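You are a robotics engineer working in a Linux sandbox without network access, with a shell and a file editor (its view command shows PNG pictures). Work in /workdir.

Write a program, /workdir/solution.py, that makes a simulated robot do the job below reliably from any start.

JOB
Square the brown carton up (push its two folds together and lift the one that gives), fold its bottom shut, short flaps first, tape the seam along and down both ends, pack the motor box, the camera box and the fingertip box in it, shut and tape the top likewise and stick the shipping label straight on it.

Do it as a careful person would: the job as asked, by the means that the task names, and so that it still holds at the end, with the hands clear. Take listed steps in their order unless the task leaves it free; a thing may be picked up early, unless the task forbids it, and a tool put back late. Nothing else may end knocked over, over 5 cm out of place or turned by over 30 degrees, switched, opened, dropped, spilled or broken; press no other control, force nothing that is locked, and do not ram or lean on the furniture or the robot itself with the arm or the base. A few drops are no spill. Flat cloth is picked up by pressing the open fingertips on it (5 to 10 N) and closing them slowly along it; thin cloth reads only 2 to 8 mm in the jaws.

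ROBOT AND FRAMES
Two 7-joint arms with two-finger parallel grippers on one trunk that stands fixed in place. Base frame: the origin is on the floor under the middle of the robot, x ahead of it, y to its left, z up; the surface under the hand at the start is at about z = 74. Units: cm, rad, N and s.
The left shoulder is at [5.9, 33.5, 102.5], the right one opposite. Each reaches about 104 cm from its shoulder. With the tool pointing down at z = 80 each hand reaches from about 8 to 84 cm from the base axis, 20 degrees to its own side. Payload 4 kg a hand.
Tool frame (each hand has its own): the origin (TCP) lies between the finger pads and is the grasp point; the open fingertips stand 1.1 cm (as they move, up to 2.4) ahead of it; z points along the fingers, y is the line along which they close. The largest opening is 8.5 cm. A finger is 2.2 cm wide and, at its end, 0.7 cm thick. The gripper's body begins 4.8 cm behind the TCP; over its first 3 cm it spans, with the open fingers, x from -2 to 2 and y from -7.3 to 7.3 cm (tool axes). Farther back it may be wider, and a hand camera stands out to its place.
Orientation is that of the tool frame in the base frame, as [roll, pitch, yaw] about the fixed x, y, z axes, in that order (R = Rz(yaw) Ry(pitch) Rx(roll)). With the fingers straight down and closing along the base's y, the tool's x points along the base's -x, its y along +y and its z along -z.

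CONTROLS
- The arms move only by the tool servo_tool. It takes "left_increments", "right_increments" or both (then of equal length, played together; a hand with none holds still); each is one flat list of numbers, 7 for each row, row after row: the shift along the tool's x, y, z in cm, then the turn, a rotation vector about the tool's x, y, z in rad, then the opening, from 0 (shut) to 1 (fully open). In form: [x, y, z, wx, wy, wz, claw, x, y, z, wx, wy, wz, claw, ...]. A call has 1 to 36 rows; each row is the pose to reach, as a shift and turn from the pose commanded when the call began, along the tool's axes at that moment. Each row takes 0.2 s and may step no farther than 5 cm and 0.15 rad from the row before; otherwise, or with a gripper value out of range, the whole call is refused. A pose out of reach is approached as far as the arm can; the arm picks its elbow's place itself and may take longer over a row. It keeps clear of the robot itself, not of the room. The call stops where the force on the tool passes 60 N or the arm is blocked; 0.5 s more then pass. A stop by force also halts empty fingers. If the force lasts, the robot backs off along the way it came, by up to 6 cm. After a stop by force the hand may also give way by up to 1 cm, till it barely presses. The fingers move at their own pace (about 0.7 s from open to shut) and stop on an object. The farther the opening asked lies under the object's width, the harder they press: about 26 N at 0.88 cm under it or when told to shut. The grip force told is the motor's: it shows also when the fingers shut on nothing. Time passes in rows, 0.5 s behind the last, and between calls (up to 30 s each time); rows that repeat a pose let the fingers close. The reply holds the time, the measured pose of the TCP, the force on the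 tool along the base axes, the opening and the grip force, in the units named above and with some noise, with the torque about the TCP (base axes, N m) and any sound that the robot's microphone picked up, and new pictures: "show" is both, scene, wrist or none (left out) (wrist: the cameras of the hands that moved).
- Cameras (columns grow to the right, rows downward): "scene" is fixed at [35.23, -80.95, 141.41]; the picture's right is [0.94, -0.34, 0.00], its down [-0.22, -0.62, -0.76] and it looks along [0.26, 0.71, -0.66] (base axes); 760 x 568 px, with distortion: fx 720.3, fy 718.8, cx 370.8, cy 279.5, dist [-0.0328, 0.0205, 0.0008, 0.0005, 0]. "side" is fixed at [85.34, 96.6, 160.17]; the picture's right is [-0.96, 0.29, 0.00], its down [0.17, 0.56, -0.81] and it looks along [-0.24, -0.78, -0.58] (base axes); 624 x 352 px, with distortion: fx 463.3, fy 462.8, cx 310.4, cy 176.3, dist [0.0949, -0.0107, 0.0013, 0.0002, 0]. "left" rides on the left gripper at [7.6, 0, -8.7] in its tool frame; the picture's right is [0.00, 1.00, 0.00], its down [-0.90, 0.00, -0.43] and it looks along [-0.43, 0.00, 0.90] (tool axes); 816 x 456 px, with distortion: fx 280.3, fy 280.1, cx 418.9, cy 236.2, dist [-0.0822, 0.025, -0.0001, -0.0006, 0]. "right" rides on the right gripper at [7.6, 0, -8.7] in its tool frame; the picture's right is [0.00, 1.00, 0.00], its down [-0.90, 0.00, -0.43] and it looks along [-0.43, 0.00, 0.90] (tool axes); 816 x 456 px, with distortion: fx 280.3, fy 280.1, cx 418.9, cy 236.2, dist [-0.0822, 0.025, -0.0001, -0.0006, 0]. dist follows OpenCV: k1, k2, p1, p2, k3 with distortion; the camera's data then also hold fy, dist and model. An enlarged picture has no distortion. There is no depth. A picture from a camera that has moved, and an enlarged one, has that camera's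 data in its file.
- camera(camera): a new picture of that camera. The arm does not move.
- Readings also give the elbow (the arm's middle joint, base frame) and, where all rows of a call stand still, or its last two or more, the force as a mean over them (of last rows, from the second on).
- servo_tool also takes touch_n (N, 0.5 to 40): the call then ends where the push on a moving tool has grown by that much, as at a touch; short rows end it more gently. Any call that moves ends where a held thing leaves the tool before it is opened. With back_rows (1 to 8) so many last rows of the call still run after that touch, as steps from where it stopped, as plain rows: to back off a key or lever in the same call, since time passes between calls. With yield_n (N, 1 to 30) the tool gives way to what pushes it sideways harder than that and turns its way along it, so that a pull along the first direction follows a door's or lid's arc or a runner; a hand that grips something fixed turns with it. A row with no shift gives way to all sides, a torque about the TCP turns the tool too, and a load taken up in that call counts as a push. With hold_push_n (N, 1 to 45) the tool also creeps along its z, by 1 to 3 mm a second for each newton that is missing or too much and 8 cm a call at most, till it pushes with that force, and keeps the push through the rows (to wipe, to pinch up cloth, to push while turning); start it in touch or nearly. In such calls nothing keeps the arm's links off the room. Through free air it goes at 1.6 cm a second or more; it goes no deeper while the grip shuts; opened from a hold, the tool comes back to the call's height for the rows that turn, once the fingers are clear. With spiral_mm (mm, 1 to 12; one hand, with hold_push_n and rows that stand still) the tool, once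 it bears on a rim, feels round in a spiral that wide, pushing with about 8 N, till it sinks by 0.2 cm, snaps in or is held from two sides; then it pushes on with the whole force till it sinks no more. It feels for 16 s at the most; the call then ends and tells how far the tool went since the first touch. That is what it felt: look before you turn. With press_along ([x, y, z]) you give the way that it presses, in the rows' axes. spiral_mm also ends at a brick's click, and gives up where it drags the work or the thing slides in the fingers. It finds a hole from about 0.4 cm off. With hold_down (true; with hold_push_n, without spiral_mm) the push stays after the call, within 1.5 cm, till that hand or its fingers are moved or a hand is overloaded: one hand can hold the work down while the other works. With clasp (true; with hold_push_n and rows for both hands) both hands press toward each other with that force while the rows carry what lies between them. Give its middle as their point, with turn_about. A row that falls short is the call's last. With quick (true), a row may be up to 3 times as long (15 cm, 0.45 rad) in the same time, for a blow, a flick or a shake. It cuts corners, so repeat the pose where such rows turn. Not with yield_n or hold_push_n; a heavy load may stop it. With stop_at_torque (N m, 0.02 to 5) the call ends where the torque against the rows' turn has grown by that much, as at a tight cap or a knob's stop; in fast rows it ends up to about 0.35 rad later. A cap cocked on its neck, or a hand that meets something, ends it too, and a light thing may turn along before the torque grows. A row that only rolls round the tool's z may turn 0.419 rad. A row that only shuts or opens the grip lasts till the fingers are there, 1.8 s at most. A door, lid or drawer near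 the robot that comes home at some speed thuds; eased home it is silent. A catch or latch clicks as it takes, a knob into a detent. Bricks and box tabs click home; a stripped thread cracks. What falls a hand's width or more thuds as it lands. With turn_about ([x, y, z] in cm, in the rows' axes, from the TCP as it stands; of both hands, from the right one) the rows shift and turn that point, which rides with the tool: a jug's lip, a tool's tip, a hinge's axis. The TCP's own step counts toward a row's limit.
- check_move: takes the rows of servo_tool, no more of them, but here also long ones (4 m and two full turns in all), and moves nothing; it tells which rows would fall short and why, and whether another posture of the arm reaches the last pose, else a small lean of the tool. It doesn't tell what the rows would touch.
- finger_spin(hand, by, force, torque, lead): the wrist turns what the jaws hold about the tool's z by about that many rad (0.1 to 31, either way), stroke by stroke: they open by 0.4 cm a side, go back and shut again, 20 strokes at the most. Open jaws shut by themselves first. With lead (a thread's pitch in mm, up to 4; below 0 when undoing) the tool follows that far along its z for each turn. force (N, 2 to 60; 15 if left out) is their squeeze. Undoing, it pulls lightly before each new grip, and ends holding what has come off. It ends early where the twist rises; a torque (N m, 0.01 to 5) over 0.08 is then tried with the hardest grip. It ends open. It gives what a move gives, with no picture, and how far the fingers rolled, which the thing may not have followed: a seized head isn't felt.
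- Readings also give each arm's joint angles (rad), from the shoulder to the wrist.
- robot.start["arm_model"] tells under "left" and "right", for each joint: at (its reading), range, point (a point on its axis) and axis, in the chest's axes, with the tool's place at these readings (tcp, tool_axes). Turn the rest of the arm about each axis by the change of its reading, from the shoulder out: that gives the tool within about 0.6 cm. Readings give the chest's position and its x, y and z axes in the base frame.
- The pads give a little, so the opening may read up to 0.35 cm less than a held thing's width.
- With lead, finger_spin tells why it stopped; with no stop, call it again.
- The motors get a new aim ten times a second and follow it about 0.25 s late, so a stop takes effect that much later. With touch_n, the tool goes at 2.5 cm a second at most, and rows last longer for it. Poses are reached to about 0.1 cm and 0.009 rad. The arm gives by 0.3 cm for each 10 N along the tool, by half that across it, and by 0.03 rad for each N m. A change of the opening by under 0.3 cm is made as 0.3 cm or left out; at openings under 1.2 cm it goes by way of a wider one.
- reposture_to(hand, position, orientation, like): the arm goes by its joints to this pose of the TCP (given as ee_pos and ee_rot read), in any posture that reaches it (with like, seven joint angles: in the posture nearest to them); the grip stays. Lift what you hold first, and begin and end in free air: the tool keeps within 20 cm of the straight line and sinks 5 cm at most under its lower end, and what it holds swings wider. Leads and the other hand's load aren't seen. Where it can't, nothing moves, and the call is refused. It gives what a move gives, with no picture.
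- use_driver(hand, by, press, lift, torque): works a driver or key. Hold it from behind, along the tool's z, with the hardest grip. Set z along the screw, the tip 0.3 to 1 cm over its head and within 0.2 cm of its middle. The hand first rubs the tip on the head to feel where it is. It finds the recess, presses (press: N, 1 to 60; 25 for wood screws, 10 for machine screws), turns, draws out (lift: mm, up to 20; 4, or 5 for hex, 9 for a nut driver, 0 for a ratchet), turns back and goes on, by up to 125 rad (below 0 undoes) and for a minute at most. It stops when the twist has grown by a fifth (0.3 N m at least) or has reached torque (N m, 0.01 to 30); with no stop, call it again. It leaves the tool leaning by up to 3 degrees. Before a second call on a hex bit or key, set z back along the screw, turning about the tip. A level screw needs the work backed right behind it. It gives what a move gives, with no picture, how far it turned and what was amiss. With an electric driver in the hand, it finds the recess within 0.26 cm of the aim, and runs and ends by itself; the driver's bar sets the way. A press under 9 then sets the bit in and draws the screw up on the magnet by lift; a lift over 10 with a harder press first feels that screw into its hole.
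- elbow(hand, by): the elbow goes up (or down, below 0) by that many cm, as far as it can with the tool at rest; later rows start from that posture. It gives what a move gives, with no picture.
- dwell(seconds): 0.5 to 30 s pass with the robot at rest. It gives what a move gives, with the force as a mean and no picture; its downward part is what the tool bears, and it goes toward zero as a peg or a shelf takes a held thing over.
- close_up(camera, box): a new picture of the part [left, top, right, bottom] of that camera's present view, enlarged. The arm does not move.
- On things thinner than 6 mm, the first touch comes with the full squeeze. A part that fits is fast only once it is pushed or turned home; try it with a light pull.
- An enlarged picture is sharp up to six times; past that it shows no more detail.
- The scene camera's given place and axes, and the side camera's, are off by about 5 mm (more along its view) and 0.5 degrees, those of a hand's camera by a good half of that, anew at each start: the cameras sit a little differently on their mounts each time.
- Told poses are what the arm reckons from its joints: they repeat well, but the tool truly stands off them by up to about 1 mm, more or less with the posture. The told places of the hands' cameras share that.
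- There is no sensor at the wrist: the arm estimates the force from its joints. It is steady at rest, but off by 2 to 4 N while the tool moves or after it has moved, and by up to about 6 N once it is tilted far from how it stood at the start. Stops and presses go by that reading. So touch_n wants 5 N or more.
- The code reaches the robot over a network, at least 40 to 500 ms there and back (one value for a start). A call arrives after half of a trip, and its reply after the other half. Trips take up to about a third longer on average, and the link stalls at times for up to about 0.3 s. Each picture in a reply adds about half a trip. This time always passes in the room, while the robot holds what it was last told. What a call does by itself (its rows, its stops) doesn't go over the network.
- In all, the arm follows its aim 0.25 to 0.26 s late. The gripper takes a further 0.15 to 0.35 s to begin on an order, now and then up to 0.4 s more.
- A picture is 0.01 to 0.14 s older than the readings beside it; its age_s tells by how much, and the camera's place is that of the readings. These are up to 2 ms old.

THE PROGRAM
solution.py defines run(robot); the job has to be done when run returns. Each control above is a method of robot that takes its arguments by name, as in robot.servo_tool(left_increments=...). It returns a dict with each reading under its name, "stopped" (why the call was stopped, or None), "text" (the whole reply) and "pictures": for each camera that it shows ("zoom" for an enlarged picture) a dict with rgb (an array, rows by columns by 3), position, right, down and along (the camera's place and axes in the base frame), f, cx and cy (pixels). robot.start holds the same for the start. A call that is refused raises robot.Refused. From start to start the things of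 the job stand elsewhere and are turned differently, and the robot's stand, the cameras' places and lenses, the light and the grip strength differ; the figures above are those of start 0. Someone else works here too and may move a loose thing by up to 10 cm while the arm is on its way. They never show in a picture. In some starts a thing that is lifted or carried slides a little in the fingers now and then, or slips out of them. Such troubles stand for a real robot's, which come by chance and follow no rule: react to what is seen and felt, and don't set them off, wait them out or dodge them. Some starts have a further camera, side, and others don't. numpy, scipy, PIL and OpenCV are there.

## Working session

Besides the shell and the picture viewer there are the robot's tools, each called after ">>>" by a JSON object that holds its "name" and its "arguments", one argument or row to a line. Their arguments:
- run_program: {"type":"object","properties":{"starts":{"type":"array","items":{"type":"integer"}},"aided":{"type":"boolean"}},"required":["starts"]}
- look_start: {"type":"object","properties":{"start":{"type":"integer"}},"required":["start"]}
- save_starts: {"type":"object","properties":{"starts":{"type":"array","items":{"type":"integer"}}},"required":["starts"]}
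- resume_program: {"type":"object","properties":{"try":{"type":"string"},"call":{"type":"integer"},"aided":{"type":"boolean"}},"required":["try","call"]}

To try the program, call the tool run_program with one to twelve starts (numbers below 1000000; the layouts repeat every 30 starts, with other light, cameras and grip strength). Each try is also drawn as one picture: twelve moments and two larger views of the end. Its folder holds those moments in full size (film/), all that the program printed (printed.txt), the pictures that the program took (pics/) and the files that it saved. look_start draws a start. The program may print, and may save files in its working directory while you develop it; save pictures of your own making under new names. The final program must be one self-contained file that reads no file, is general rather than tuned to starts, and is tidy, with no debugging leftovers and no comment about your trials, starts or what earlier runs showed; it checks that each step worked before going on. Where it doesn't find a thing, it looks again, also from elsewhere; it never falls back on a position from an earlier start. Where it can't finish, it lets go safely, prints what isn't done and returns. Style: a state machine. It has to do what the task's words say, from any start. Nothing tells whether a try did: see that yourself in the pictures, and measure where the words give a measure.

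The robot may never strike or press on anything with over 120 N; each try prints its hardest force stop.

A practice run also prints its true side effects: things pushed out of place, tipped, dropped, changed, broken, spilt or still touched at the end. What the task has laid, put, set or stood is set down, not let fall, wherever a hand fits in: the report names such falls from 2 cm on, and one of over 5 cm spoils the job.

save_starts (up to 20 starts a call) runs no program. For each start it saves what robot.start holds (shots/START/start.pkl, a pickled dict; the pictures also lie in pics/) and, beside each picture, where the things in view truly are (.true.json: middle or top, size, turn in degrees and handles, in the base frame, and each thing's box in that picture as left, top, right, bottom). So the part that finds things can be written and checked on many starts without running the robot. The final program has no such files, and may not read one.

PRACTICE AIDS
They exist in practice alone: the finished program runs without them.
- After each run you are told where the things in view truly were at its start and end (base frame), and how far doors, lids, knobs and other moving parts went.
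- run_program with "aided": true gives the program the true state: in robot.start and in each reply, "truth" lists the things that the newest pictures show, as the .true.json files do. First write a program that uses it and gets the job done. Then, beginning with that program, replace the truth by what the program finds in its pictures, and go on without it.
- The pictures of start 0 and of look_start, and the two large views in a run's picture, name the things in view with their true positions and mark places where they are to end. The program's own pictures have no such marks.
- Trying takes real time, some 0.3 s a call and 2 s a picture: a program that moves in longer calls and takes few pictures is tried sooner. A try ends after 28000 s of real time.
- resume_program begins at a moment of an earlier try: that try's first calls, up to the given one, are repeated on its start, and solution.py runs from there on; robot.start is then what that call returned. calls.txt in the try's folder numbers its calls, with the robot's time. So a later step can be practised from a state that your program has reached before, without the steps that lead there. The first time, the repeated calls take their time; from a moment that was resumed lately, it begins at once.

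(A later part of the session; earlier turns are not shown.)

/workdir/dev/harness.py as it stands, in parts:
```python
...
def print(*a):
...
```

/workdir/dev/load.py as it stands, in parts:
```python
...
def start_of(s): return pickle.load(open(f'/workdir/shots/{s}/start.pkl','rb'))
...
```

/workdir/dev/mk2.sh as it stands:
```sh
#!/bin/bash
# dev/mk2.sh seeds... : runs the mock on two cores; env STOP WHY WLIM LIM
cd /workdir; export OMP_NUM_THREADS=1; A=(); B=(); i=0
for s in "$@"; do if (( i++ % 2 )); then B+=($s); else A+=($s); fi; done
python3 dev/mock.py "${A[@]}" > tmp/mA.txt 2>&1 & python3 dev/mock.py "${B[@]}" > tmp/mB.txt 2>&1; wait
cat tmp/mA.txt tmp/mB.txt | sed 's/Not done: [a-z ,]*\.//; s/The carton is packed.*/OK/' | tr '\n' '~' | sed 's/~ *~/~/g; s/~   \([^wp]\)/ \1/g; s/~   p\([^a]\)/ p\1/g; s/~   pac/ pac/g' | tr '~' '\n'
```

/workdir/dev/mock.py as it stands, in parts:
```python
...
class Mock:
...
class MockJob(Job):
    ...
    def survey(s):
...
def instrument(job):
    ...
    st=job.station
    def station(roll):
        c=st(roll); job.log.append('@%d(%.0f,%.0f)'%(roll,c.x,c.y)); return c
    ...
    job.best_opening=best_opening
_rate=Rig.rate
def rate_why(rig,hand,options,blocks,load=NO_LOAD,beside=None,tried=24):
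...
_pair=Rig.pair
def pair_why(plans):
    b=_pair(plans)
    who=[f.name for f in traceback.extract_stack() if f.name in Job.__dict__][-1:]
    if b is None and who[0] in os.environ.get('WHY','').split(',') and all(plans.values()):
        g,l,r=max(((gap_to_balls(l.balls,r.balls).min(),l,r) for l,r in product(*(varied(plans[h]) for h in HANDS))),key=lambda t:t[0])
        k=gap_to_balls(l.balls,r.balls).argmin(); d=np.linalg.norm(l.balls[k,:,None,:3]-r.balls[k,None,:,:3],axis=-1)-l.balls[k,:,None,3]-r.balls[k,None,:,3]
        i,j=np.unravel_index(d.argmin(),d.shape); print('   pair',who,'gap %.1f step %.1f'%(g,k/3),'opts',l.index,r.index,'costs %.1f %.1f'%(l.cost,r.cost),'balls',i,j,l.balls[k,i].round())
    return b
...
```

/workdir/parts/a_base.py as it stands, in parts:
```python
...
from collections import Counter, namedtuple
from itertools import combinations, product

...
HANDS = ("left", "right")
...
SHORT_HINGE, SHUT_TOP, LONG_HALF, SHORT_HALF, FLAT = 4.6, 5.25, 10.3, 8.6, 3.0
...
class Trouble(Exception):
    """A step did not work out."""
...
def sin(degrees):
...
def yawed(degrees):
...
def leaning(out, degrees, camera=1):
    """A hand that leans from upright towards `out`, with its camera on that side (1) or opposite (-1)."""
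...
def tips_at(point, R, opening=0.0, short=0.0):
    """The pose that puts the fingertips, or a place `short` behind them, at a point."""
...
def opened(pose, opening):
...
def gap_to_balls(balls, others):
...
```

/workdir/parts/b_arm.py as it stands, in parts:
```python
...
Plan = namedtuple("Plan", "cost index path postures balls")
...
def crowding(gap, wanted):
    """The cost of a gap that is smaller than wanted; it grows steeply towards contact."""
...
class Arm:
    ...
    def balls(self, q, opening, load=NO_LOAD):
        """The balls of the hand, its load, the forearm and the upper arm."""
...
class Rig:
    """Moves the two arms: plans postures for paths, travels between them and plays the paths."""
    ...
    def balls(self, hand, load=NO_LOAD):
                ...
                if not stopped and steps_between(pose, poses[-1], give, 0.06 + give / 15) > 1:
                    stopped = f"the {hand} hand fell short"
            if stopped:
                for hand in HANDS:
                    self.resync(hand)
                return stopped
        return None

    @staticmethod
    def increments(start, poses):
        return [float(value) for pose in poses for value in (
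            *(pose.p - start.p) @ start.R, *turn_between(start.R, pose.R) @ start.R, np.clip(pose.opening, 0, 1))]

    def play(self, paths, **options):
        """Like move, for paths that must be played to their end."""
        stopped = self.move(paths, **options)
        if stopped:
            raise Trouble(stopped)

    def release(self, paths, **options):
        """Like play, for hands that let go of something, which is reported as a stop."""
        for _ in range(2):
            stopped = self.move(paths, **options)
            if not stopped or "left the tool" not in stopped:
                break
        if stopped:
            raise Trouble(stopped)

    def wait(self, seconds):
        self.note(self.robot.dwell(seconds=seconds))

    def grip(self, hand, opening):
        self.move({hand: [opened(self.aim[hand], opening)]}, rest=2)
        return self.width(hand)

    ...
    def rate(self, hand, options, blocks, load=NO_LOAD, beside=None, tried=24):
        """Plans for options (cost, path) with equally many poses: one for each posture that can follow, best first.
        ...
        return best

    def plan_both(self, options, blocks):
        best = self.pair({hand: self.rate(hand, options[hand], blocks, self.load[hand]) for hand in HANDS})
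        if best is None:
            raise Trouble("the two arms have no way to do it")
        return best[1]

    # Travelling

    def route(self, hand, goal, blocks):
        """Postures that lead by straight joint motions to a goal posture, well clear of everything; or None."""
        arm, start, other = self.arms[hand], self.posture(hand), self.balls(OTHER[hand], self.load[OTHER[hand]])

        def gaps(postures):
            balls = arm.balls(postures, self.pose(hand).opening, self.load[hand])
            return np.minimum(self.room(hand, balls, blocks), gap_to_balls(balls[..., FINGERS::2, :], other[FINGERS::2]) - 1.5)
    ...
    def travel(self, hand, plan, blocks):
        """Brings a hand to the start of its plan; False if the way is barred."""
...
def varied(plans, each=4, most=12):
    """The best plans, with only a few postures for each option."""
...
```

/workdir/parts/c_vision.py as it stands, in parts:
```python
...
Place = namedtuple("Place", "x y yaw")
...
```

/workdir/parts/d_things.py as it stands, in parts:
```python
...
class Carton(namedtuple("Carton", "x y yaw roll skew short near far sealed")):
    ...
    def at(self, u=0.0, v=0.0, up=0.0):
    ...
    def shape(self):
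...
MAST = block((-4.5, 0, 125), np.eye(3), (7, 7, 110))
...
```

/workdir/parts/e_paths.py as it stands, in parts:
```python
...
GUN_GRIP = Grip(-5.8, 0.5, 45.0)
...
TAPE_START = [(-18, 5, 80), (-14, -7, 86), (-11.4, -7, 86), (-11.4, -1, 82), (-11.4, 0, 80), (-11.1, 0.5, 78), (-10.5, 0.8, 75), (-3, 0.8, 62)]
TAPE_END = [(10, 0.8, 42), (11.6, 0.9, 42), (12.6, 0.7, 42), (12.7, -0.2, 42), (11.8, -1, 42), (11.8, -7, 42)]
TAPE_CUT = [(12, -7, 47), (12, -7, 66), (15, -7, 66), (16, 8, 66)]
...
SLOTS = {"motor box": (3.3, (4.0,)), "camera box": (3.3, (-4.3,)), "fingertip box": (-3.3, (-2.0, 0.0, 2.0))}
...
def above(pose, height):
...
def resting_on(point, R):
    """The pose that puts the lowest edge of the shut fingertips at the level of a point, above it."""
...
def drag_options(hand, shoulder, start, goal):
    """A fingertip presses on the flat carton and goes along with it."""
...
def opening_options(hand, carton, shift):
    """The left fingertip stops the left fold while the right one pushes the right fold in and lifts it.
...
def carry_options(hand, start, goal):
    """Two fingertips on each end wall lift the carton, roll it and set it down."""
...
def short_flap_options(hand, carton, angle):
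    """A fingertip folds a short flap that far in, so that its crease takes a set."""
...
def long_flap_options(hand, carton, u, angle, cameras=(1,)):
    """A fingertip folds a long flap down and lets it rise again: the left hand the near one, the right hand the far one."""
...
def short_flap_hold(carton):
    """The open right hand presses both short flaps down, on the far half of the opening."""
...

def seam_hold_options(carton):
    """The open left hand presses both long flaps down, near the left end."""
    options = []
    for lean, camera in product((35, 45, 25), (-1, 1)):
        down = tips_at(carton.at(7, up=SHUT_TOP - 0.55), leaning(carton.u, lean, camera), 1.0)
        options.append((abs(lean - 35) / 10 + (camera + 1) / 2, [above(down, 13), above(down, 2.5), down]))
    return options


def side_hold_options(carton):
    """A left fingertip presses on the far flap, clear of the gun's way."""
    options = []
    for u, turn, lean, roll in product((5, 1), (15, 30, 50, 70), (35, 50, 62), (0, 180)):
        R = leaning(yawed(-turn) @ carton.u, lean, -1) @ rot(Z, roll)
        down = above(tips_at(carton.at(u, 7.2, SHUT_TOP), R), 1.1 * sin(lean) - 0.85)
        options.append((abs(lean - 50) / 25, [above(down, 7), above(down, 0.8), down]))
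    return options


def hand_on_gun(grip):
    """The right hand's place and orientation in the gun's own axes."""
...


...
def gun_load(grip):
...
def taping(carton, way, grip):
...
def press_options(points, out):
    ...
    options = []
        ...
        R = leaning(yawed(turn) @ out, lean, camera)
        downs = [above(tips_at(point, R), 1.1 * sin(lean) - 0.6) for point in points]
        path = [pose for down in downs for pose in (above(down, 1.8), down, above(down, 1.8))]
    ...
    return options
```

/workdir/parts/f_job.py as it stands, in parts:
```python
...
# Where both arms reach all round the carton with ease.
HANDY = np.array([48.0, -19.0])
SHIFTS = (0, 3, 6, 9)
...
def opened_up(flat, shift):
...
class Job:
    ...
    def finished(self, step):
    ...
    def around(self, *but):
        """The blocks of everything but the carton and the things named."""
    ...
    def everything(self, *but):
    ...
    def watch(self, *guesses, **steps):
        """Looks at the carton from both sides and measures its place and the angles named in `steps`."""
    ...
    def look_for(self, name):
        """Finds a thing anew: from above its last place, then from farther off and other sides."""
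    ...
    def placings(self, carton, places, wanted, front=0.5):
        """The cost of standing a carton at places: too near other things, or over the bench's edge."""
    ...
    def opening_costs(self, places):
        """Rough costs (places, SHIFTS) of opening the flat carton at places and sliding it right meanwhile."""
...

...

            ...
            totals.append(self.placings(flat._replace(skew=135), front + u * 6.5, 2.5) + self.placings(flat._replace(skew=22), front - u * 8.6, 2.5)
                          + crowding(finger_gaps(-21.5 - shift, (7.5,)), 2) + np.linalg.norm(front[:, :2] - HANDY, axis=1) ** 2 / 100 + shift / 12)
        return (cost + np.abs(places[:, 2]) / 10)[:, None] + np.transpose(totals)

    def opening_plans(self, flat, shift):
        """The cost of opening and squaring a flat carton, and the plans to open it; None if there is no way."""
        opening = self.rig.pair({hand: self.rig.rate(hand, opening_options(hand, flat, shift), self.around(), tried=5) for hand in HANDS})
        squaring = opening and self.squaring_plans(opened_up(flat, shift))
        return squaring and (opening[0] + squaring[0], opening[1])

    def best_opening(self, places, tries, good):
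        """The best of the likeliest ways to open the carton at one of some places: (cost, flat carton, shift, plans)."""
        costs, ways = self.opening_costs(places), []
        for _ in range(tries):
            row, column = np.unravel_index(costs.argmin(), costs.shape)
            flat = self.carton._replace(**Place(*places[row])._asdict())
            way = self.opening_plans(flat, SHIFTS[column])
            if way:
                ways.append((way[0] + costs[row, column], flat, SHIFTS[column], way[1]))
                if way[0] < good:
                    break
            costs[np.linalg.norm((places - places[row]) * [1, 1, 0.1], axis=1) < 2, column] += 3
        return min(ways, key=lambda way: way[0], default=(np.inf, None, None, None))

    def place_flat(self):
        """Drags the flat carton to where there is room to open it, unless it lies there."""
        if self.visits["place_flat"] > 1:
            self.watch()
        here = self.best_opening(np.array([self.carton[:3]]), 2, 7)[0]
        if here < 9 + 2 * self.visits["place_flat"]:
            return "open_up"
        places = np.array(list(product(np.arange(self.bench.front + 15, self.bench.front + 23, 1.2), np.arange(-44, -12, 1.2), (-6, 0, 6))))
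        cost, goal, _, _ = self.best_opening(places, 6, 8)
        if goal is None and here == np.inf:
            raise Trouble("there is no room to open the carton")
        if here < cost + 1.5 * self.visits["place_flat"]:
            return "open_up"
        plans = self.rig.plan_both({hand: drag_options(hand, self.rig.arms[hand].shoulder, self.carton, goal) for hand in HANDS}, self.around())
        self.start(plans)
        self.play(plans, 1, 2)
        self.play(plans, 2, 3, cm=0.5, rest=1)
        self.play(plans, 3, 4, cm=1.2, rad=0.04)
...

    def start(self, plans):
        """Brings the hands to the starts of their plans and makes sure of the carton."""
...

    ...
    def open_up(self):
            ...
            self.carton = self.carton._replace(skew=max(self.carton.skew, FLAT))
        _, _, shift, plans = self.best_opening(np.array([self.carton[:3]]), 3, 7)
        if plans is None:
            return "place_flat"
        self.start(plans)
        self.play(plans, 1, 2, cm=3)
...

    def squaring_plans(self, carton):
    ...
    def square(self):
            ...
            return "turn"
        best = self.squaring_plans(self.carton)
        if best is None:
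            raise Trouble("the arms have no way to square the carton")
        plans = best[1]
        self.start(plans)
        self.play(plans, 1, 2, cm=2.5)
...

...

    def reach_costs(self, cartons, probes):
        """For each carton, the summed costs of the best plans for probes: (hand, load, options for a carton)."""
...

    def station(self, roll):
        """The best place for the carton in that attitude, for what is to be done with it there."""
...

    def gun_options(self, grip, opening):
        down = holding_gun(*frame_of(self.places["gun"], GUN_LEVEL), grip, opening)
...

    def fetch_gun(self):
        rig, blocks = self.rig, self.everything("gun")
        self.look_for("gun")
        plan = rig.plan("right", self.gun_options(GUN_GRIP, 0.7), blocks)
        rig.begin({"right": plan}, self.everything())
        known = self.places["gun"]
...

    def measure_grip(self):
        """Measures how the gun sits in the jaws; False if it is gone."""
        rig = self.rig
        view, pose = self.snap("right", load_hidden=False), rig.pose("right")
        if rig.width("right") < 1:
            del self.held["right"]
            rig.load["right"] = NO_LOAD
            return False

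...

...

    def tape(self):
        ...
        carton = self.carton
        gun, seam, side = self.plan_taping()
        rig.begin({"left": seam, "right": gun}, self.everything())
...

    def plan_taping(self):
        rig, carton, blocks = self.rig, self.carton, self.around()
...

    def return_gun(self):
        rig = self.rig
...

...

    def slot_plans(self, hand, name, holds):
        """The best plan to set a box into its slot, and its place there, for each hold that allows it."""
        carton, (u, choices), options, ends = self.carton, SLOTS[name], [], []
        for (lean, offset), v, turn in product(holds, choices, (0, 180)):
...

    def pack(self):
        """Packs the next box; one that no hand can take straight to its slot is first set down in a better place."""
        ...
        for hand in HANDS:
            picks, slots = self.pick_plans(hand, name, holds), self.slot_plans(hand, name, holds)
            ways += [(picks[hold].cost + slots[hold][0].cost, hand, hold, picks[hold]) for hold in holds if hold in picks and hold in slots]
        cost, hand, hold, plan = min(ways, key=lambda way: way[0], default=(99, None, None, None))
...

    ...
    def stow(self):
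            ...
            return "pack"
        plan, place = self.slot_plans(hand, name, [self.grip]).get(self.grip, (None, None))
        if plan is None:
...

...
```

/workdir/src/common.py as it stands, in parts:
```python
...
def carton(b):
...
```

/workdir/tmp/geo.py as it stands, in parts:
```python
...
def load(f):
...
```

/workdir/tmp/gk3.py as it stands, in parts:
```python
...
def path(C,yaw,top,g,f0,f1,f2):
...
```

```bash
cd /workdir && cat > tmp/d2.py <<'EOF'
exec(open('/workdir/dev/mock.py').read().split("if __name__")[0])
np.set_printoptions(linewidth=200,suppress=True,precision=1)
m=Mock(start_of(17)); job=MockJob(m,17,0); job.survey(); rig=job.rig
job.held['right']='gun'; blocks=[MAST]
halfway = 3 * (len(TAPE_START) - 1)
def sides(carton):
    options=[]; keys=[]
    for (u,v,turn),lean in product([(u,7.2,t) for u in (5,0,-5) for t in (-15,-30,-50)]+[(u,-7.2,t) for u in (0,-5) for t in (45,60,80)],(50,65)):
        R = leaning(yawed(turn) @ carton.u, lean, -1)
        down = above(resting_on(carton.at(u, v, SHUT_TOP), R), -0.85)
        options.append((abs(lean - 50) / 25, [above(down, 7), above(down, 0.8), down])); keys.append((u,v,turn,lean))
    return options,keys
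roll=int(sys.argv[1])
for yaw in (0,15,30):
  for x in (40,44,48,52,56):
    out=[]
    for y in (-14,-22,-30):
        c=job.carton._replace(x=x,y=y,yaw=yaw,roll=roll,skew=90,short=90,near=90,far=90,sealed=roll<0)
        G=rig.rate("right", [(0, taping(c, TAPE_START + TAPE_END + TAPE_CUT, GUN_GRIP))], blocks, gun_load(GUN_GRIP))
        best=None
        for gun in G[:6:2]:
            O,K=sides(c)
            S=rig.rate("left", [(0,p) for _,p in seam_hold_options(c)], blocks,beside=np.vstack(gun.balls[halfway::-6]))
            D=rig.rate("left", O, blocks,beside=np.vstack(gun.balls[halfway::3]),tried=300)
            if S and D and (best is None or gun.cost+S[0].cost+D[0].cost<best[0]): best=gun.cost+S[0].cost+D[0].cost,'%4.1f %4.1f#%d %4.1f %-20s'%(gun.cost,S[0].cost,S[0].index,D[0].cost,K[D[0].index])
        out.append(best[1] if best else ('%-36s'%('no gun' if not G else 'no hold')))
    print(roll,yaw,x,' | '.join(out),flush=True)
EOF
export OMP_NUM_THREADS=1; python3 tmp/d2.py 90 > tmp/s1.txt & python3 tmp/d2.py -90 > tmp/s2.txt; wait; cat tmp/s1.txt tmp/s2.txt
```

```text
90 0 40  2.1  1.8#3  1.2 (5, 7.2, -30, 50)    |  2.2  1.8#3  0.5 (-5, 7.2, -30, 50)   |  1.9  1.8#3  0.8 (-5, 7.2, -30, 65)  
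90 0 44  1.6  1.8#3  1.3 (0, 7.2, -30, 65)    |  1.7  1.8#3  0.8 (-5, 7.2, -30, 65)   |  1.5  1.8#3  1.2 (5, 7.2, -30, 50)   
90 0 48  1.1  1.8#3  1.4 (5, 7.2, -30, 65)    |  1.3  1.8#3  1.2 (5, 7.2, -30, 50)    |  1.0  1.8#3  2.2 (-5, 7.2, -15, 65)  
90 0 52  0.5  1.8#3  3.7 (5, 7.2, -30, 65)    |  0.7  1.8#3  7.1 (5, 7.2, -30, 65)    | no hold                             
90 0 56 no hold                              | no hold                              | no hold                             
90 15 40  2.2  1.6#3  0.1 (5, 7.2, -50, 50)    |  2.1  1.6#3  0.2 (5, 7.2, -50, 50)    |  1.5  1.6#3  0.2 (5, 7.2, -50, 50)   
90 15 44  1.7  1.6#3  0.1 (5, 7.2, -50, 50)    |  1.6  1.6#3  0.2 (5, 7.2, -50, 50)    |  1.2  1.6#3  0.2 (5, 7.2, -50, 50)   
90 15 48  1.1  1.8#3  0.2 (5, 7.2, -50, 50)    |  1.0  1.8#3  0.2 (5, 7.2, -50, 50)    |  0.9  1.8#3  0.8 (-5, 7.2, -30, 65)  
90 15 52  1.3  1.8#3  0.4 (-5, 7.2, -30, 50)   |  0.8  1.8#3  0.8 (-5, 7.2, -30, 65)   |  0.8  1.8#3  1.2 (5, 7.2, -30, 50)   
90 15 56  0.9  1.8#3  0.8 (-5, 7.2, -30, 65)   |  0.6  1.8#3  1.2 (5, 7.2, -30, 50)    |  0.6  1.8#3  1.4 (5, 7.2, -30, 65)   
90 30 40 no gun                               | no gun                               | no gun                              
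90 30 44 no gun                               | no gun                               | no gun                              
90 30 48  5.4  1.6#3  0.1 (5, 7.2, -50, 50)    |  1.3  1.6#3  0.2 (5, 7.2, -50, 50)    |  2.0  1.6#3  0.2 (5, 7.2, -50, 50)   
90 30 52  0.6  1.6#3  0.1 (5, 7.2, -50, 50)    |  1.0  1.6#3  0.2 (5, 7.2, -50, 50)    |  1.6  1.5#3  0.2 (5, 7.2, -50, 50)   
90 30 56  0.5  1.6#3  0.2 (5, 7.2, -50, 50)    |  0.5  1.6#3  0.2 (5, 7.2, -50, 50)    |  1.2  1.6#3  0.5 (5, 7.2, -50, 50)   
-90 0 40 no gun                               | no gun                               | no gun                              
-90 0 44  7.3  1.8#3  9.6 (5, 7.2, -30, 65)    | no gun                               | no gun                              
-90 0 48 no hold                              |  3.5  1.8#3  1.2 (5, 7.2, -30, 50)    |  2.3  1.8#3  1.4 (5, 7.2, -30, 65)   
-90 0 52 no hold                              |  1.8  1.8#3  6.3 (-5, 7.2, -15, 65)   | no hold                             
-90 0 56 no hold                              | no hold                              | no hold                             
-90 15 40 no gun                               | no gun                               |  6.8  1.6#3  0.2 (5, 7.2, -50, 50)   
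-90 15 44  3.7  1.7#3  0.1 (5, 7.2, -50, 50)    |  5.9  1.6#3  0.2 (5, 7.2, -50, 50)    |  4.2  1.6#3  0.2 (5, 7.2, -50, 50)   
-90 15 48  1.8  1.7#3  0.1 (5, 7.2, -50, 50)    |  1.7  1.6#3  0.2 (5, 7.2, -50, 50)    |  2.8  1.6#3  0.5 (-5, 7.2, -30, 50)  
-90 15 52  1.0  1.8#3  0.2 (5, 7.2, -50, 50)    |  0.8  1.8#3  0.4 (-5, 7.2, -30, 50)   |  1.2  1.8#3  1.1 (-5, 7.2, -30, 65)  
-90 15 56  0.5  1.8#3  1.1 (-5, 7.2, -30, 65)   |  0.4  1.8#3  1.1 (-5, 7.2, -30, 65)   |  0.9  1.8#3  1.2 (5, 7.2, -30, 50)   
-90 30 40 no gun                               | no gun                               | no gun                              
-90 30 44 no gun                               | no gun                               | no gun                              
-90 30 48  0.9  1.7#3  0.2 (0, 7.2, -50, 50)    |  2.9  1.6#3  0.2 (5, 7.2, -50, 50)    | no gun                              
-90 30 52  0.4  1.7#3  0.1 (5, 7.2, -50, 50)    |  2.0  1.6#3  0.2 (5, 7.2, -50, 50)    |  6.7  1.6#3  0.2 (5, 7.2, -50, 50)   
-90 30 56  0.6  1.6#3  0.2 (5, 7.2, -50, 50)    |  1.4  1.6#3  0.2 (5, 7.2, -50, 50)    |  2.7  1.6#3  0.2 (5, 7.2, -50, 50)   
```

```bash
cd /workdir && cat src/e16.py | head -60; cat src/e14.py | head -70
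```

```text
def run(robot):
    b=Bot(robot); see(b,'s',('scene','side'))
    C,u=carton(b); v=np.cross(u,Z)
    T=C+Z*5.3
    S=lambda s,th:flap_pose(T+u*s*11,u*s,th,6.5,np.interp(th,[0,90,140],[45,20,15]),gap=1.3)
    b.move(left=(b.cmd['left'][0]+Z*4+Y*20,))
    for h,s in (('left',1),('right',-1)):
        goto(b,h,up(S(s,-20),12),S(s,-20),S(s,115),floor=96)
    b.move(left=S(1,-20),right=S(-1,-20))
    b.move(left=[S(1,t) for t in range(0,121,12)],right=[S(-1,t) for t in range(0,121,12)],v=1.5,hold=2); see(b,'short')
    b.move(left=[S(1,90),S(1,50),up(S(1,50),12)],right=[S(-1,90),S(-1,50),up(S(-1,50),12)],v=2); see(b,'rel')
    T=C+Z*5.1
    RL=rot(v,-D(15))@lean(-v,30); RR=rot(v,D(12))@lean(v,0)
    def Lf(s,th,y=0):
        out=-v*s; d=Z*np.cos(D(th))-out*np.sin(D(th)); n=out*np.cos(D(th))+Z*np.sin(D(th))
        return at(T+u*y+out*9.2+d*np.interp(th,[0,90],[7.8,5.5])+n*1.4,RL if s>0 else RR,0,1.0)
    H=lambda x,z:at(C+Z*(4.6+z)+v*x,frame(-Z,u),1.)
    goto(b,'left',up(Lf(1,-20,4),10),Lf(1,-20,4),Lf(1,90,6),floor=96)
    goto(b,'right',H(4,13),H(4,0),floor=96)
    b.move(left=Lf(1,-20,4),right=H(4,4.5)); b.move(right=[H(4,.55)],v=1,hold=1); see(b,'straddle',('scene','side'))
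    b.grip('right',.62,3); see(b,'closed',('scene','side'))
    for ts in ([0,10],[20],[30],[40,50,60],[70,80,90],[95]):
        r=b.move(left=[Lf(1,t,4) for t in ts],v=1.5,hold=2); see(b,ts[-1])
        if r['stopped']: return
    for i in range(2):
        if not b.move(right=[up(b.cmd['right'],13)],v=2)['stopped']: break
    see(b,'out')
    b.move(right=[up(Lf(-1,-20,-5),9),Lf(-1,-20,-5)],v=3); see(b,'behind')
    for ts in ([0,10],[20,30],[40,50,60],[70,80,90],[95]):
        r=b.move(right=[Lf(-1,t,-5) for t in ts],v=1.5,hold=2); see(b,ts[-1])
        if r['stopped']: return
    b.zoom('scene',T,18)
    b.move(left=[Lf(1,70,4),Lf(1,30,4),up(Lf(1,30,4),6)],right=[Lf(-1,70,-5),Lf(-1,30,-5),up(Lf(-1,30,-5),6)],v=2); see(b,'rel',('scene','side'))
def turn(b,C0,u0,C1,a0=-55,splay=55,lift=4):
    y0=np.arctan2(-u0[0],u0[1])
    def P(side,k,half,dz=0):
        C=C0+(C1-C0)*k; C[2]=np.interp(k,[0,.1,.3,.7,.9,1],[C0[2],C0[2]+2,max(C0[2],C1[2])+lift,max(C0[2],C1[2])+lift-1,C1[2]+3,C1[2]+.8])+dz
        return clasp_pose(side,C,half,a0+90*k,splay=splay,cam=-1,yaw=y0*(1-k))
    for h,s in (('left',1),('right',-1)):
        goto(b,h,P(s,0,14,14),P(s,0,14),P(s,.5,11),P(s,1,11),floor=92)
    b.move(left=[P(1,0,14)],right=[P(-1,0,14)])
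    b.move(left=[P(1,0,10.7)],right=[P(-1,0,10.7)],v=.7,hold=2); see(b,'clasp')
    ks=np.linspace(0,1,11)[1:]
    b.move(left=[P(1,k,10.7) for k in ks],right=[P(-1,k,10.7) for k in ks],v=1.5,w=.08); see(b,'full',('side',))
    b.move(left=[P(1,1,10.7,-1)],right=[P(-1,1,10.7,-1)],v=.3); see(b,'down',())
    for i in range(2):
        if not b.move(left=[P(1,1,14,-1)],right=[P(-1,1,14,-1)],v=.7)['stopped']: break
    b.move(left=[P(1,1,15,14)],right=[P(-1,1,15,14)]); see(b,'rel',('scene','side')); print(carton(b))
def run(robot):
    b=Bot(robot); see(b,'s',('scene','side'))
    g=grip_in_gun(45); G=rot(Z,D(10)); O=np.array([50.9,-59.6,76.9]); p=O+G@g[0]; R=G@g[1]
    for i in range(2):
        if not b.move(left=up(b.cmd['left'],6))['stopped']: break
    b.move(left=(b.cmd['left'][0]+Z*12+Y*14,))
    load=np.array([[*(g[1].T@(np.array(q)-g[0])),r] for *q,r in [(14,-5,0,3),(3.1,.75,0,6),(-13,-1.7,0,3)]])
    goto(b,'right',(p+Z*25,R),(p,R),floor=94,load=load)
    b.move(right=(p+Z*3,R)); see(b,'gun'); print(*gunerr(b,g))
    b.move(right=(p,R),v=.5,hold=2); see(b,'gun down',())
    b.grip('right',.7,2); b.move(right=(p+Z*22,R)); see(b,'free',('scene','side')); print(b.truth['red tape gun'])
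    C,u=carton(b)
    turn(b,C,u,np.array([46.,-18,83.45]))
    C,u=carton(b)
    turn(b,C,u,np.array([48.,-18,79.3]),lift=4)
    b.move(right=(np.array([48,-45,102]),))
    C,u=carton(b); v=np.cross(u,Z)
    for name,sx,sy,flip in (('motor box',3.9,3.3,1),('camera box',-4.6,3.3,-1),('fingertip box',2,-3.3,1)):
        t=b.truth[name]; L,W,H=t['size']; c=np.array(t['centre']); o=(W+2)/8.5
        Rp=frame(-Z,u*flip); q=C+v*sx+u*sy; q[2]=74.9+H-.3
        p=np.array([c[0],c[1],74+H-.3]); best=None
        for f in (1,-1):
            R=frame(-Z,rot(Z,D(t['yaw']))@Y*f)
            sc=best_posture(kins(b)['left'],1,[(p+Z*12,R),(p,R),(p+Z*24,R),(q+Z*23,Rp),(q,Rp)],np.array(b.last['left_joint angles']))[0]
            if best is None or sc>best[0]: best=(sc,R)
        R=best[1]
        goto(b,'left',(p+Z*22,R,o),(p,R),(p+Z*24,R),(q+Z*23,Rp),(q,Rp),floor=96)
        b.move(left=[(p+Z*3,R,o)]); b.move(left=(p,R,o),v=1.5); b.grip('left',0,2)
        b.move(left=[(p+Z*24,R)],hold=3); see(b,name,()); print(b.last['left_gripper_width'])
        b.move(left=[(q+Z*23,Rp),(q+Z*2,Rp)]); see(b,'over',('side',))
        b.move(left=(q,Rp),v=.5,hold=2); see(b,'set',())
        b.grip('left',(W+1)/8.5,2); b.move(left=(q+Z*23,Rp)); see(b,'up',('left',)); print(b.truth[name])
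    see(b,'end',('scene','side'))
```

```bash
cd /workdir && python3 - <<'EOF'
s=open('parts/b_arm.py').read()
a=s.index("    @staticmethod\n    def pair"); b=s.index("    # Travelling")
s=s[:a]+'''    @staticmethod
    def pair(plans):
        """The best two plans, one for each hand, that keep the arms apart when they are played together."""
        least, best = np.inf, None
        for right in varied(plans["right"]):
            lefts = [left for left in plans["left"][:150] if left.cost + right.cost < least]
            if lefts:
                gaps = gap_to_balls(np.array([left.balls[::-2] for left in lefts]), right.balls[::-2]).min(1)
                costs = [left.cost for left in lefts] + crowding(gaps - 1, 4) + np.where(gaps > 0.3, 0, np.inf)
                if costs.min() + right.cost < least:
                    least, best = costs.min() + right.cost, {"left": lefts[costs.argmin()]._replace(cost=costs.min()), "right": right}
        if best is None:
            raise Trouble("the two arms have no way to do it")
        return best

    def plan_both(self, options, blocks, **more):
        return self.pair({hand: self.rate(hand, options[hand], blocks, self.load[hand], **more) for hand in HANDS})

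'''+s[b:]
s+='''

def cost_of(*planners):
    """The summed cost of the plans that some functions make, each as a dict; endless if one finds no way."""
    try:
        return sum(plan.cost for planner in planners for plan in planner().values())
    except Trouble:
        return np.inf


def best_place(places, rough, cost_at, tries, good):
    """The least cost of some places and its row. They are tried by their rough costs, till one is good enough."""
    rough, spurned, best = np.array(rough), np.zeros(len(places)), (np.inf, None)
    for _ in range(tries):
        row = (rough + spurned).argmin()
        if rough[row] + good / 2 > best[0]:
            break
        cost = cost_at(places[row])
        best = min(best, (rough[row] + cost, row), key=lambda pair: pair[0])
        if cost < good:
            break
        spurned += 2 * np.exp(-(((places - places[row]) / [4, 5, 8, 3][:places.shape[1]]) ** 2).sum(1))
        spurned[row] = np.inf
    return best
'''
open('parts/b_arm.py','w').write(s)

s=open('parts/e_paths.py').read()
a=s.index("def seam_hold_options"); b=s.index("def hand_on_gun")
s=s[:a]+'''def seam_hold_options(carton):
    """The open left hand presses both long flaps down, near the left end."""
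    options = []
    for lean, camera in product((35, 45, 55), (-1, 1)):
        down = tips_at(carton.at(7, up=SHUT_TOP + 1.1 * sin(lean) - 1.1), leaning(carton.u, lean, camera), 1.0)
        options.append((abs(lean - 35) / 15, [above(down, 13), above(down, 2.5), down]))
    return options


def side_hold_options(carton):
    """A left fingertip presses on the far flap, clear of the gun's way."""
    options = []
    for u, turn, lean in product((5, 0, -4), (15, 30, 50), (50, 63)):
        down = resting_on(carton.at(u, 7.2, SHUT_TOP - 0.85), leaning(yawed(-turn) @ carton.u, lean, -1))
        options.append((abs(lean - 50) / 25 + (5 - u) / 20, [above(down, 7), above(down, 1.6), down]))
    return options


'''+s[b:]
s=s.replace("downs = [above(tips_at(point, R), 1.1 * sin(lean) - 0.6) for point in points]","downs = [resting_on(point - Z * 0.6, R) for point in points]")
open('parts/e_paths.py','w').write(s)

s=open('parts/f_job.py').read()
a=s.index("    def opening_plans"); b=s.index("    def start(self, plans)")
s=s[:a]+'''    def opening_plans(self, flat, shift):
        return self.rig.plan_both({hand: opening_options(hand, flat, shift) for hand in HANDS}, self.around(), tried=5)

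    def best_opening(self, places, tries):
        """The best way to open and square the flat carton at one of some places: its cost, the carton there, and the shift."""
        def cost_at(way):
            flat = self.carton._replace(x=way[0], y=way[1], yaw=way[2])
            return cost_of(lambda: self.opening_plans(flat, way[3]), lambda: self.squaring_plans(opened_up(flat, way[3])))

        ways = np.array([(*place, shift) for place in places for shift in SHIFTS])
        cost, row = best_place(ways, self.opening_costs(places).ravel(), cost_at, tries, 7)
        x, y, yaw, shift = ways[row or 0]
        return cost, self.carton._replace(x=x, y=y, yaw=yaw), shift

    def place_flat(self):
        """Drags the flat carton to where there is room to open it, unless it lies there."""
        if self.visits["place_flat"] > 1:
            self.watch()
        here, _, self.shift = self.best_opening(np.array([self.carton[:3]]), 3)
        if here < 7 + 2 * self.visits["place_flat"]:
            return "open_up"
        places = np.array(list(product(np.arange(self.bench.front + 15, self.bench.front + 23, 1.2), np.arange(-44, -12, 1.2), (-6, 0, 6))))
        cost, goal, _ = self.best_opening(places, 6)
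        if min(here, cost) == np.inf:
            raise Trouble("there is no room to open the carton")
        if here < cost + 1.5 * self.visits["place_flat"]:
            return "open_up"
        plans = self.rig.plan_both({hand: drag_options(hand, self.rig.arms[hand].shoulder, self.carton, goal) for hand in HANDS}, self.around())
        self.start(plans)
        self.play(plans, 1, 2)
        self.play(plans, 2, 3, cm=0.5, rest=1)
        self.play(plans, 3, 4, cm=1.2, rad=0.04)
        self.carton = goal
        self.play(plans, 4, 5)
        return "place_flat"

'''+s[b:]
s=s.replace('''        _, _, shift, plans = self.best_opening(np.array([self.carton[:3]]), 3, 7)
        if plans is None:
            return "place_flat"
''','''        cost, _, shift = self.best_opening(np.array([self.carton[:3]]), 3)
        if cost == np.inf:
            return "place_flat"
        plans = self.opening_plans(self.carton, shift)
''').replace("here, _, self.shift = self.best_opening(np.array([self.carton[:3]]), 3)","here = self.best_opening(np.array([self.carton[:3]]), 3)[0]")
s=s.replace('''        best = self.squaring_plans(self.carton)
        if best is None:
            raise Trouble("the arms have no way to square the carton")
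        plans = best[1]
''','''        plans = self.squaring_plans(self.carton)
''')
a=s.index("    def reach_costs"); b=s.index("    def gun_options")
s=s[:a]+'''    def station(self, roll, *works):
        """The best place for the carton in that attitude; works make the plans for what is to be done with it there."""
        carton = self.carton._replace(roll=roll)
        places = np.array(list(product(np.arange(38, 60, 2.0), np.arange(-38, -6, 2.0), (0, 8, 16))))
        rough = self.placings(carton, places, 8, 2.5) + (((places - HANDY) / [10, 12, 16]) ** 2).sum(1)

        def cost_at(place):
            goal = carton._replace(**Place(*place)._asdict())
            return cost_of(*(partial(work, goal) for work in (*works, self.carry_plans)))

        cost, row = best_place(places, rough, cost_at, 8, 3.5 + 3.5 * len(works))
        if row is None:
            raise Trouble("there is no place to work on the carton")
        return carton._replace(**Place(*places[row])._asdict())

    def carry_plans(self, goal):
        return self.rig.plan_both({hand: carry_options(hand, self.carton, goal) for hand in HANDS}, self.around(), tried=10)

    def carry(self, goal):
        plans = self.carry_plans(goal)
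        self.start(plans)
        self.play(plans, 1, 2)
        self.play(plans, 2, 3, cm=0.7, rest=2)
        self.carton = goal
        self.play(plans, 3, 11, cm=1.5, rad=0.08)
        self.play(plans, 11, 12, cm=0.3)
        self.rig.release({hand: plan.path[12:13] for hand, plan in plans.items()}, cm=0.7)
        self.play(plans, 13)

    def turn(self):
        """Rolls the carton by quarter turns till the end to be worked on is up."""
        wanted = -90 if self.carton.sealed else 90
        if self.visits["turn"] > 1:
            self.watch(*(self.carton._replace(roll=self.carton.roll + turn) for turn in (0, 90, -90) if abs(self.carton.roll + turn) <= 90))
        if self.carton.roll == wanted:
            return "pack" if self.carton.sealed else "fold_short"
        roll = self.carton.roll + np.sign(wanted) * 90
        works = {90: (self.taping_plans, self.bottom_plans, self.short_plans), 0: (),
                 -90: (self.taping_plans, self.top_plans, self.packing_plans, self.short_plans)}
        self.carry(self.station(roll, *works[roll]))
        return "turn"

    def make_room(self, *works):
        """Moves the carton to a better place if the arms can hardly do some works on it where it stands."""
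        if cost_of(*(partial(work, self.carton) for work in works)) > 14 * len(works) + 4 * self.visits["make_room"]:
            self.visits["make_room"] += 1
            self.carry(self.station(self.carton.roll, *works))
            self.watch()

    # Folding the flaps

    def short_plans(self, carton):
        return self.rig.plan_both({hand: short_flap_options(hand, carton, 120 if carton.sealed else 163) for hand in HANDS}, self.around())

    def fold_short(self):
        """Folds both short flaps at once, so that the carton stays put; the bottom's so far that they stay in."""
        sealed = self.carton.sealed
        self.watch(short=15)
        if self.carton.short > (52 if sealed else 88):
            return "fold_top" if sealed else "fold_bottom"
        self.make_room(self.short_plans)
        plans = self.short_plans(self.carton)
        self.start(plans)
        self.play(plans, 1, 2)
        self.play(plans, 2, 11, cm=1.3)
        self.rig.wait(3)
        self.carton = self.carton._replace(short=61 if sealed else 95)
        self.play(plans, 11, cm=2.5)
        return "fold_short"

    def flaps_folded(self):
        self.watch(near=15, far=15)
        return min(self.carton.near, self.carton.far) > 38

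    def bottom_plans(self, carton):
        return self.rig.plan_both({hand: long_flap_options(hand, carton, 1.5, 96) for hand in HANDS}, self.around())

    def fold_bottom(self):
        """Folds both long flaps at once over the short ones."""
        if self.visits["fold_bottom"] > 1 and self.flaps_folded():
            self.finished("fold the bottom shut")
            return "fetch_gun"
        self.make_room(self.bottom_plans)
        plans = self.bottom_plans(self.carton)
        self.start(plans)
        self.play(plans, 1, 2)
        self.play(plans, 2, 8, cm=1.3)
        self.rig.wait(2)
        self.carton = self.carton._replace(near=50, far=50)
        self.play(plans, 8, cm=2.5)
        return "fold_bottom"

    def top_plans(self, carton):
        """Plans for the left hand at the near flap, the right one on the short flaps, and the right one at the far flap."""
        hold, nears = short_flap_hold(carton), long_flap_options("left", carton, 4, 95)
        plans = self.rig.plan_both({"left": [(cost, path[:2] + path[1:8]) for cost, path in nears],
                                    "right": [(0, hold + [opened(hold[-1], 0.62)] * 5 + [opened(hold[0], 0.62)])]}, self.around())
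        far = self.rig.plan("right", long_flap_options("right", carton, 5, 95, (1, -1)), self.around(), beside=plans["left"].balls[-1])
        return {"near": plans["left"]._replace(path=nears[plans["left"].index][1]), "hold": plans["right"], "far": far}

    def fold_top(self):
        """The right hand holds the short flaps down while the left folds and pins the near flap; then it folds the far one."""
        if self.visits["fold_top"] > 1 and self.flaps_folded():
            self.finished("shut the top")
            return "fetch_gun"
        self.make_room(self.top_plans)
        rig, carton = self.rig, self.carton
        near, hold, far = self.top_plans(carton).values()
        self.start({"left": near, "right": hold})
        rig.play({"left": near.path[1:2], "right": hold.path[1:2]})
        rig.play({"right": hold.path[2:3]}, cm=1, rest=1)
        rig.grip("right", 0.62)
        rig.play({"left": near.path[2:8]}, cm=1.3, rest=1)
        self.carton = carton._replace(short=90, near=90)
        rig.release({"right": hold.path[-1:]}, cm=2)
        if not rig.travel("right", far, self.everything()):
            raise Trouble("the right hand finds no way behind the far flap")
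        rig.play({"right": far.path[:2]})
        rig.play({"right": far.path[2:8]}, cm=1.3)
        rig.wait(2)
        self.carton = carton._replace(short=70, near=50, far=50)
        rig.play({"left": near.path[8:], "right": far.path[8:]}, cm=2)
        return "fold_top"

    # Taping

'''+s[b:]
s=s.replace('''        rig, blocks = self.rig, self.everything("gun")
        self.look_for("gun")
        plan = rig.plan("right", self.gun_options(GUN_GRIP, 0.7), blocks)
''','''        rig = self.rig
        self.make_room(self.taping_plans)
        self.look_for("gun")
        plan = rig.plan("right", self.gun_options(GUN_GRIP, 0.7), self.everything("gun"))
''')
s=s.replace("gun, seam, side = self.plan_taping()","gun, seam, side = self.taping_plans(carton, self.grip).values()")
a=s.index("    def plan_taping"); b=s.index("    def return_gun")
s=s[:a]+'''    def taping_plans(self, carton, grip=GUN_GRIP):
        """Plans for the gun, and for the left hand's holds during the first and the second half of its way."""
        rig, blocks, halfway = self.rig, self.around("gun"), 3 * (len(TAPE_START) - 1)
        guns = rig.rate("right", [(0, taping(carton, TAPE_START + TAPE_END + TAPE_CUT, grip))], blocks, gun_load(grip))
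        ways = []
        for gun in guns[:6:2]:
            seam = rig.rate("left", seam_hold_options(carton), blocks, beside=np.vstack(gun.balls[halfway::-6]))
            side = seam and rig.rate("left", side_hold_options(carton), blocks, beside=np.vstack(gun.balls[halfway::3]))
            if side:
                ways.append((gun.cost + seam[0].cost + side[0].cost, {"gun": gun, "seam": seam[0], "side": side[0]}))
                if ways[-1][0] < 6:
                    break
        if not ways:
            raise Trouble("the arms have no way to tape the carton")
        return min(ways, key=lambda way: way[0])[1]

'''+s[b:]
s=s.replace('''    def slot_plans(self, hand, name, holds):
        """The best plan to set a box into its slot, and its place there, for each hold that allows it."""
        carton, (u, choices), options, ends = self.carton, SLOTS[name], [], []''','''    def slot_plans(self, hand, name, holds, carton):
        """The best plan to set a box into its slot, and its place there, for each hold that allows it."""
        (u, choices), options, ends = SLOTS[name], [], []''')
s=s.replace("self.slot_plans(hand, name, holds)\n","self.slot_plans(hand, name, holds, self.carton)\n").replace("self.slot_plans(hand, name, [self.grip])","self.slot_plans(hand, name, [self.grip], self.carton)")
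s=s.replace('''    def pack(self):''','''    def packing_plans(self, carton):
        """Plans for the left hand, which is nearest to the boxes, at the slots that are hardest to reach."""
        plans = {}
        for name in ("motor box", "camera box"):
            ways = [plan for plan, _ in self.slot_plans("left", name, [(0, 0), (13, 0)], carton).values()]
            plans[name] = min(ways, key=lambda plan: plan.cost, default=Plan(6, None, None, None, None))
        return plans

    def pack(self):''')
s=s.replace("HANDY = np.array([48.0, -19.0])","HANDY = np.array([49.0, -18.0, 14.0])").replace("front[:, :2] - HANDY, axis","front[:, :2] - HANDY[:2], axis")
open('parts/f_job.py','w').write(s)
s=open('parts/a_base.py').read()
s=s.replace("from itertools","from functools import partial\nfrom itertools")
open('parts/a_base.py','w').write(s)
s=open('dev/mock.py').read()
a=s.index("    def station(roll)"); b=s.index("_rate=Rig.rate")
s=s[:a]+'''    def station(roll,*w):
        n=len(_N); c=st(roll,*w); job.log.append('@%d(%.0f,%.0f,%.0f)%s'%(roll,c.x,c.y,c.yaw,[round(float(x)) if x<99 else 99 for x in _N[n:]])); return c
    job.station=station
_N=[]; _co=cost_of
def cost_of(*p):
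    _N.append(_co(*p)); return _N[-1]
'''+s[b:]
s=s.replace("def pair_why(plans):\n    b=_pair(plans)\n","def pair_why(plans):\n    try: return _pair(plans)\n    except Trouble: b=None\n").replace("    return b\nRig.pair","    raise Trouble('pair')\nRig.pair")
open('dev/mock.py','w').write(s)
EOF
time LIM=3.5 dev/mk2.sh 17 0
```

```text
== 17 OK @90(48,-20,16)[13] @0(48,-18,0)[4, 5, 5, 4, 5, 7, 5, 5] @-90(48,-20,16)[21, 33, 33, 23, 31, 26, 99, 39] sim 813 s, 280 calls, cpu 84
== 0 OK @90(50,-18,16)[13] @0(54,-18,8)[4, 5, 6, 4, 6, 3] @-90(50,-18,16)[22, 24, 25, 99, 27, 34, 99, 99] stow.l0:4.2 fold_top.l3:3.7 sim 830 s, 287 calls, cpu 87
real	1m28.243s
user	2m41.330s
sys	0m6.836s
```

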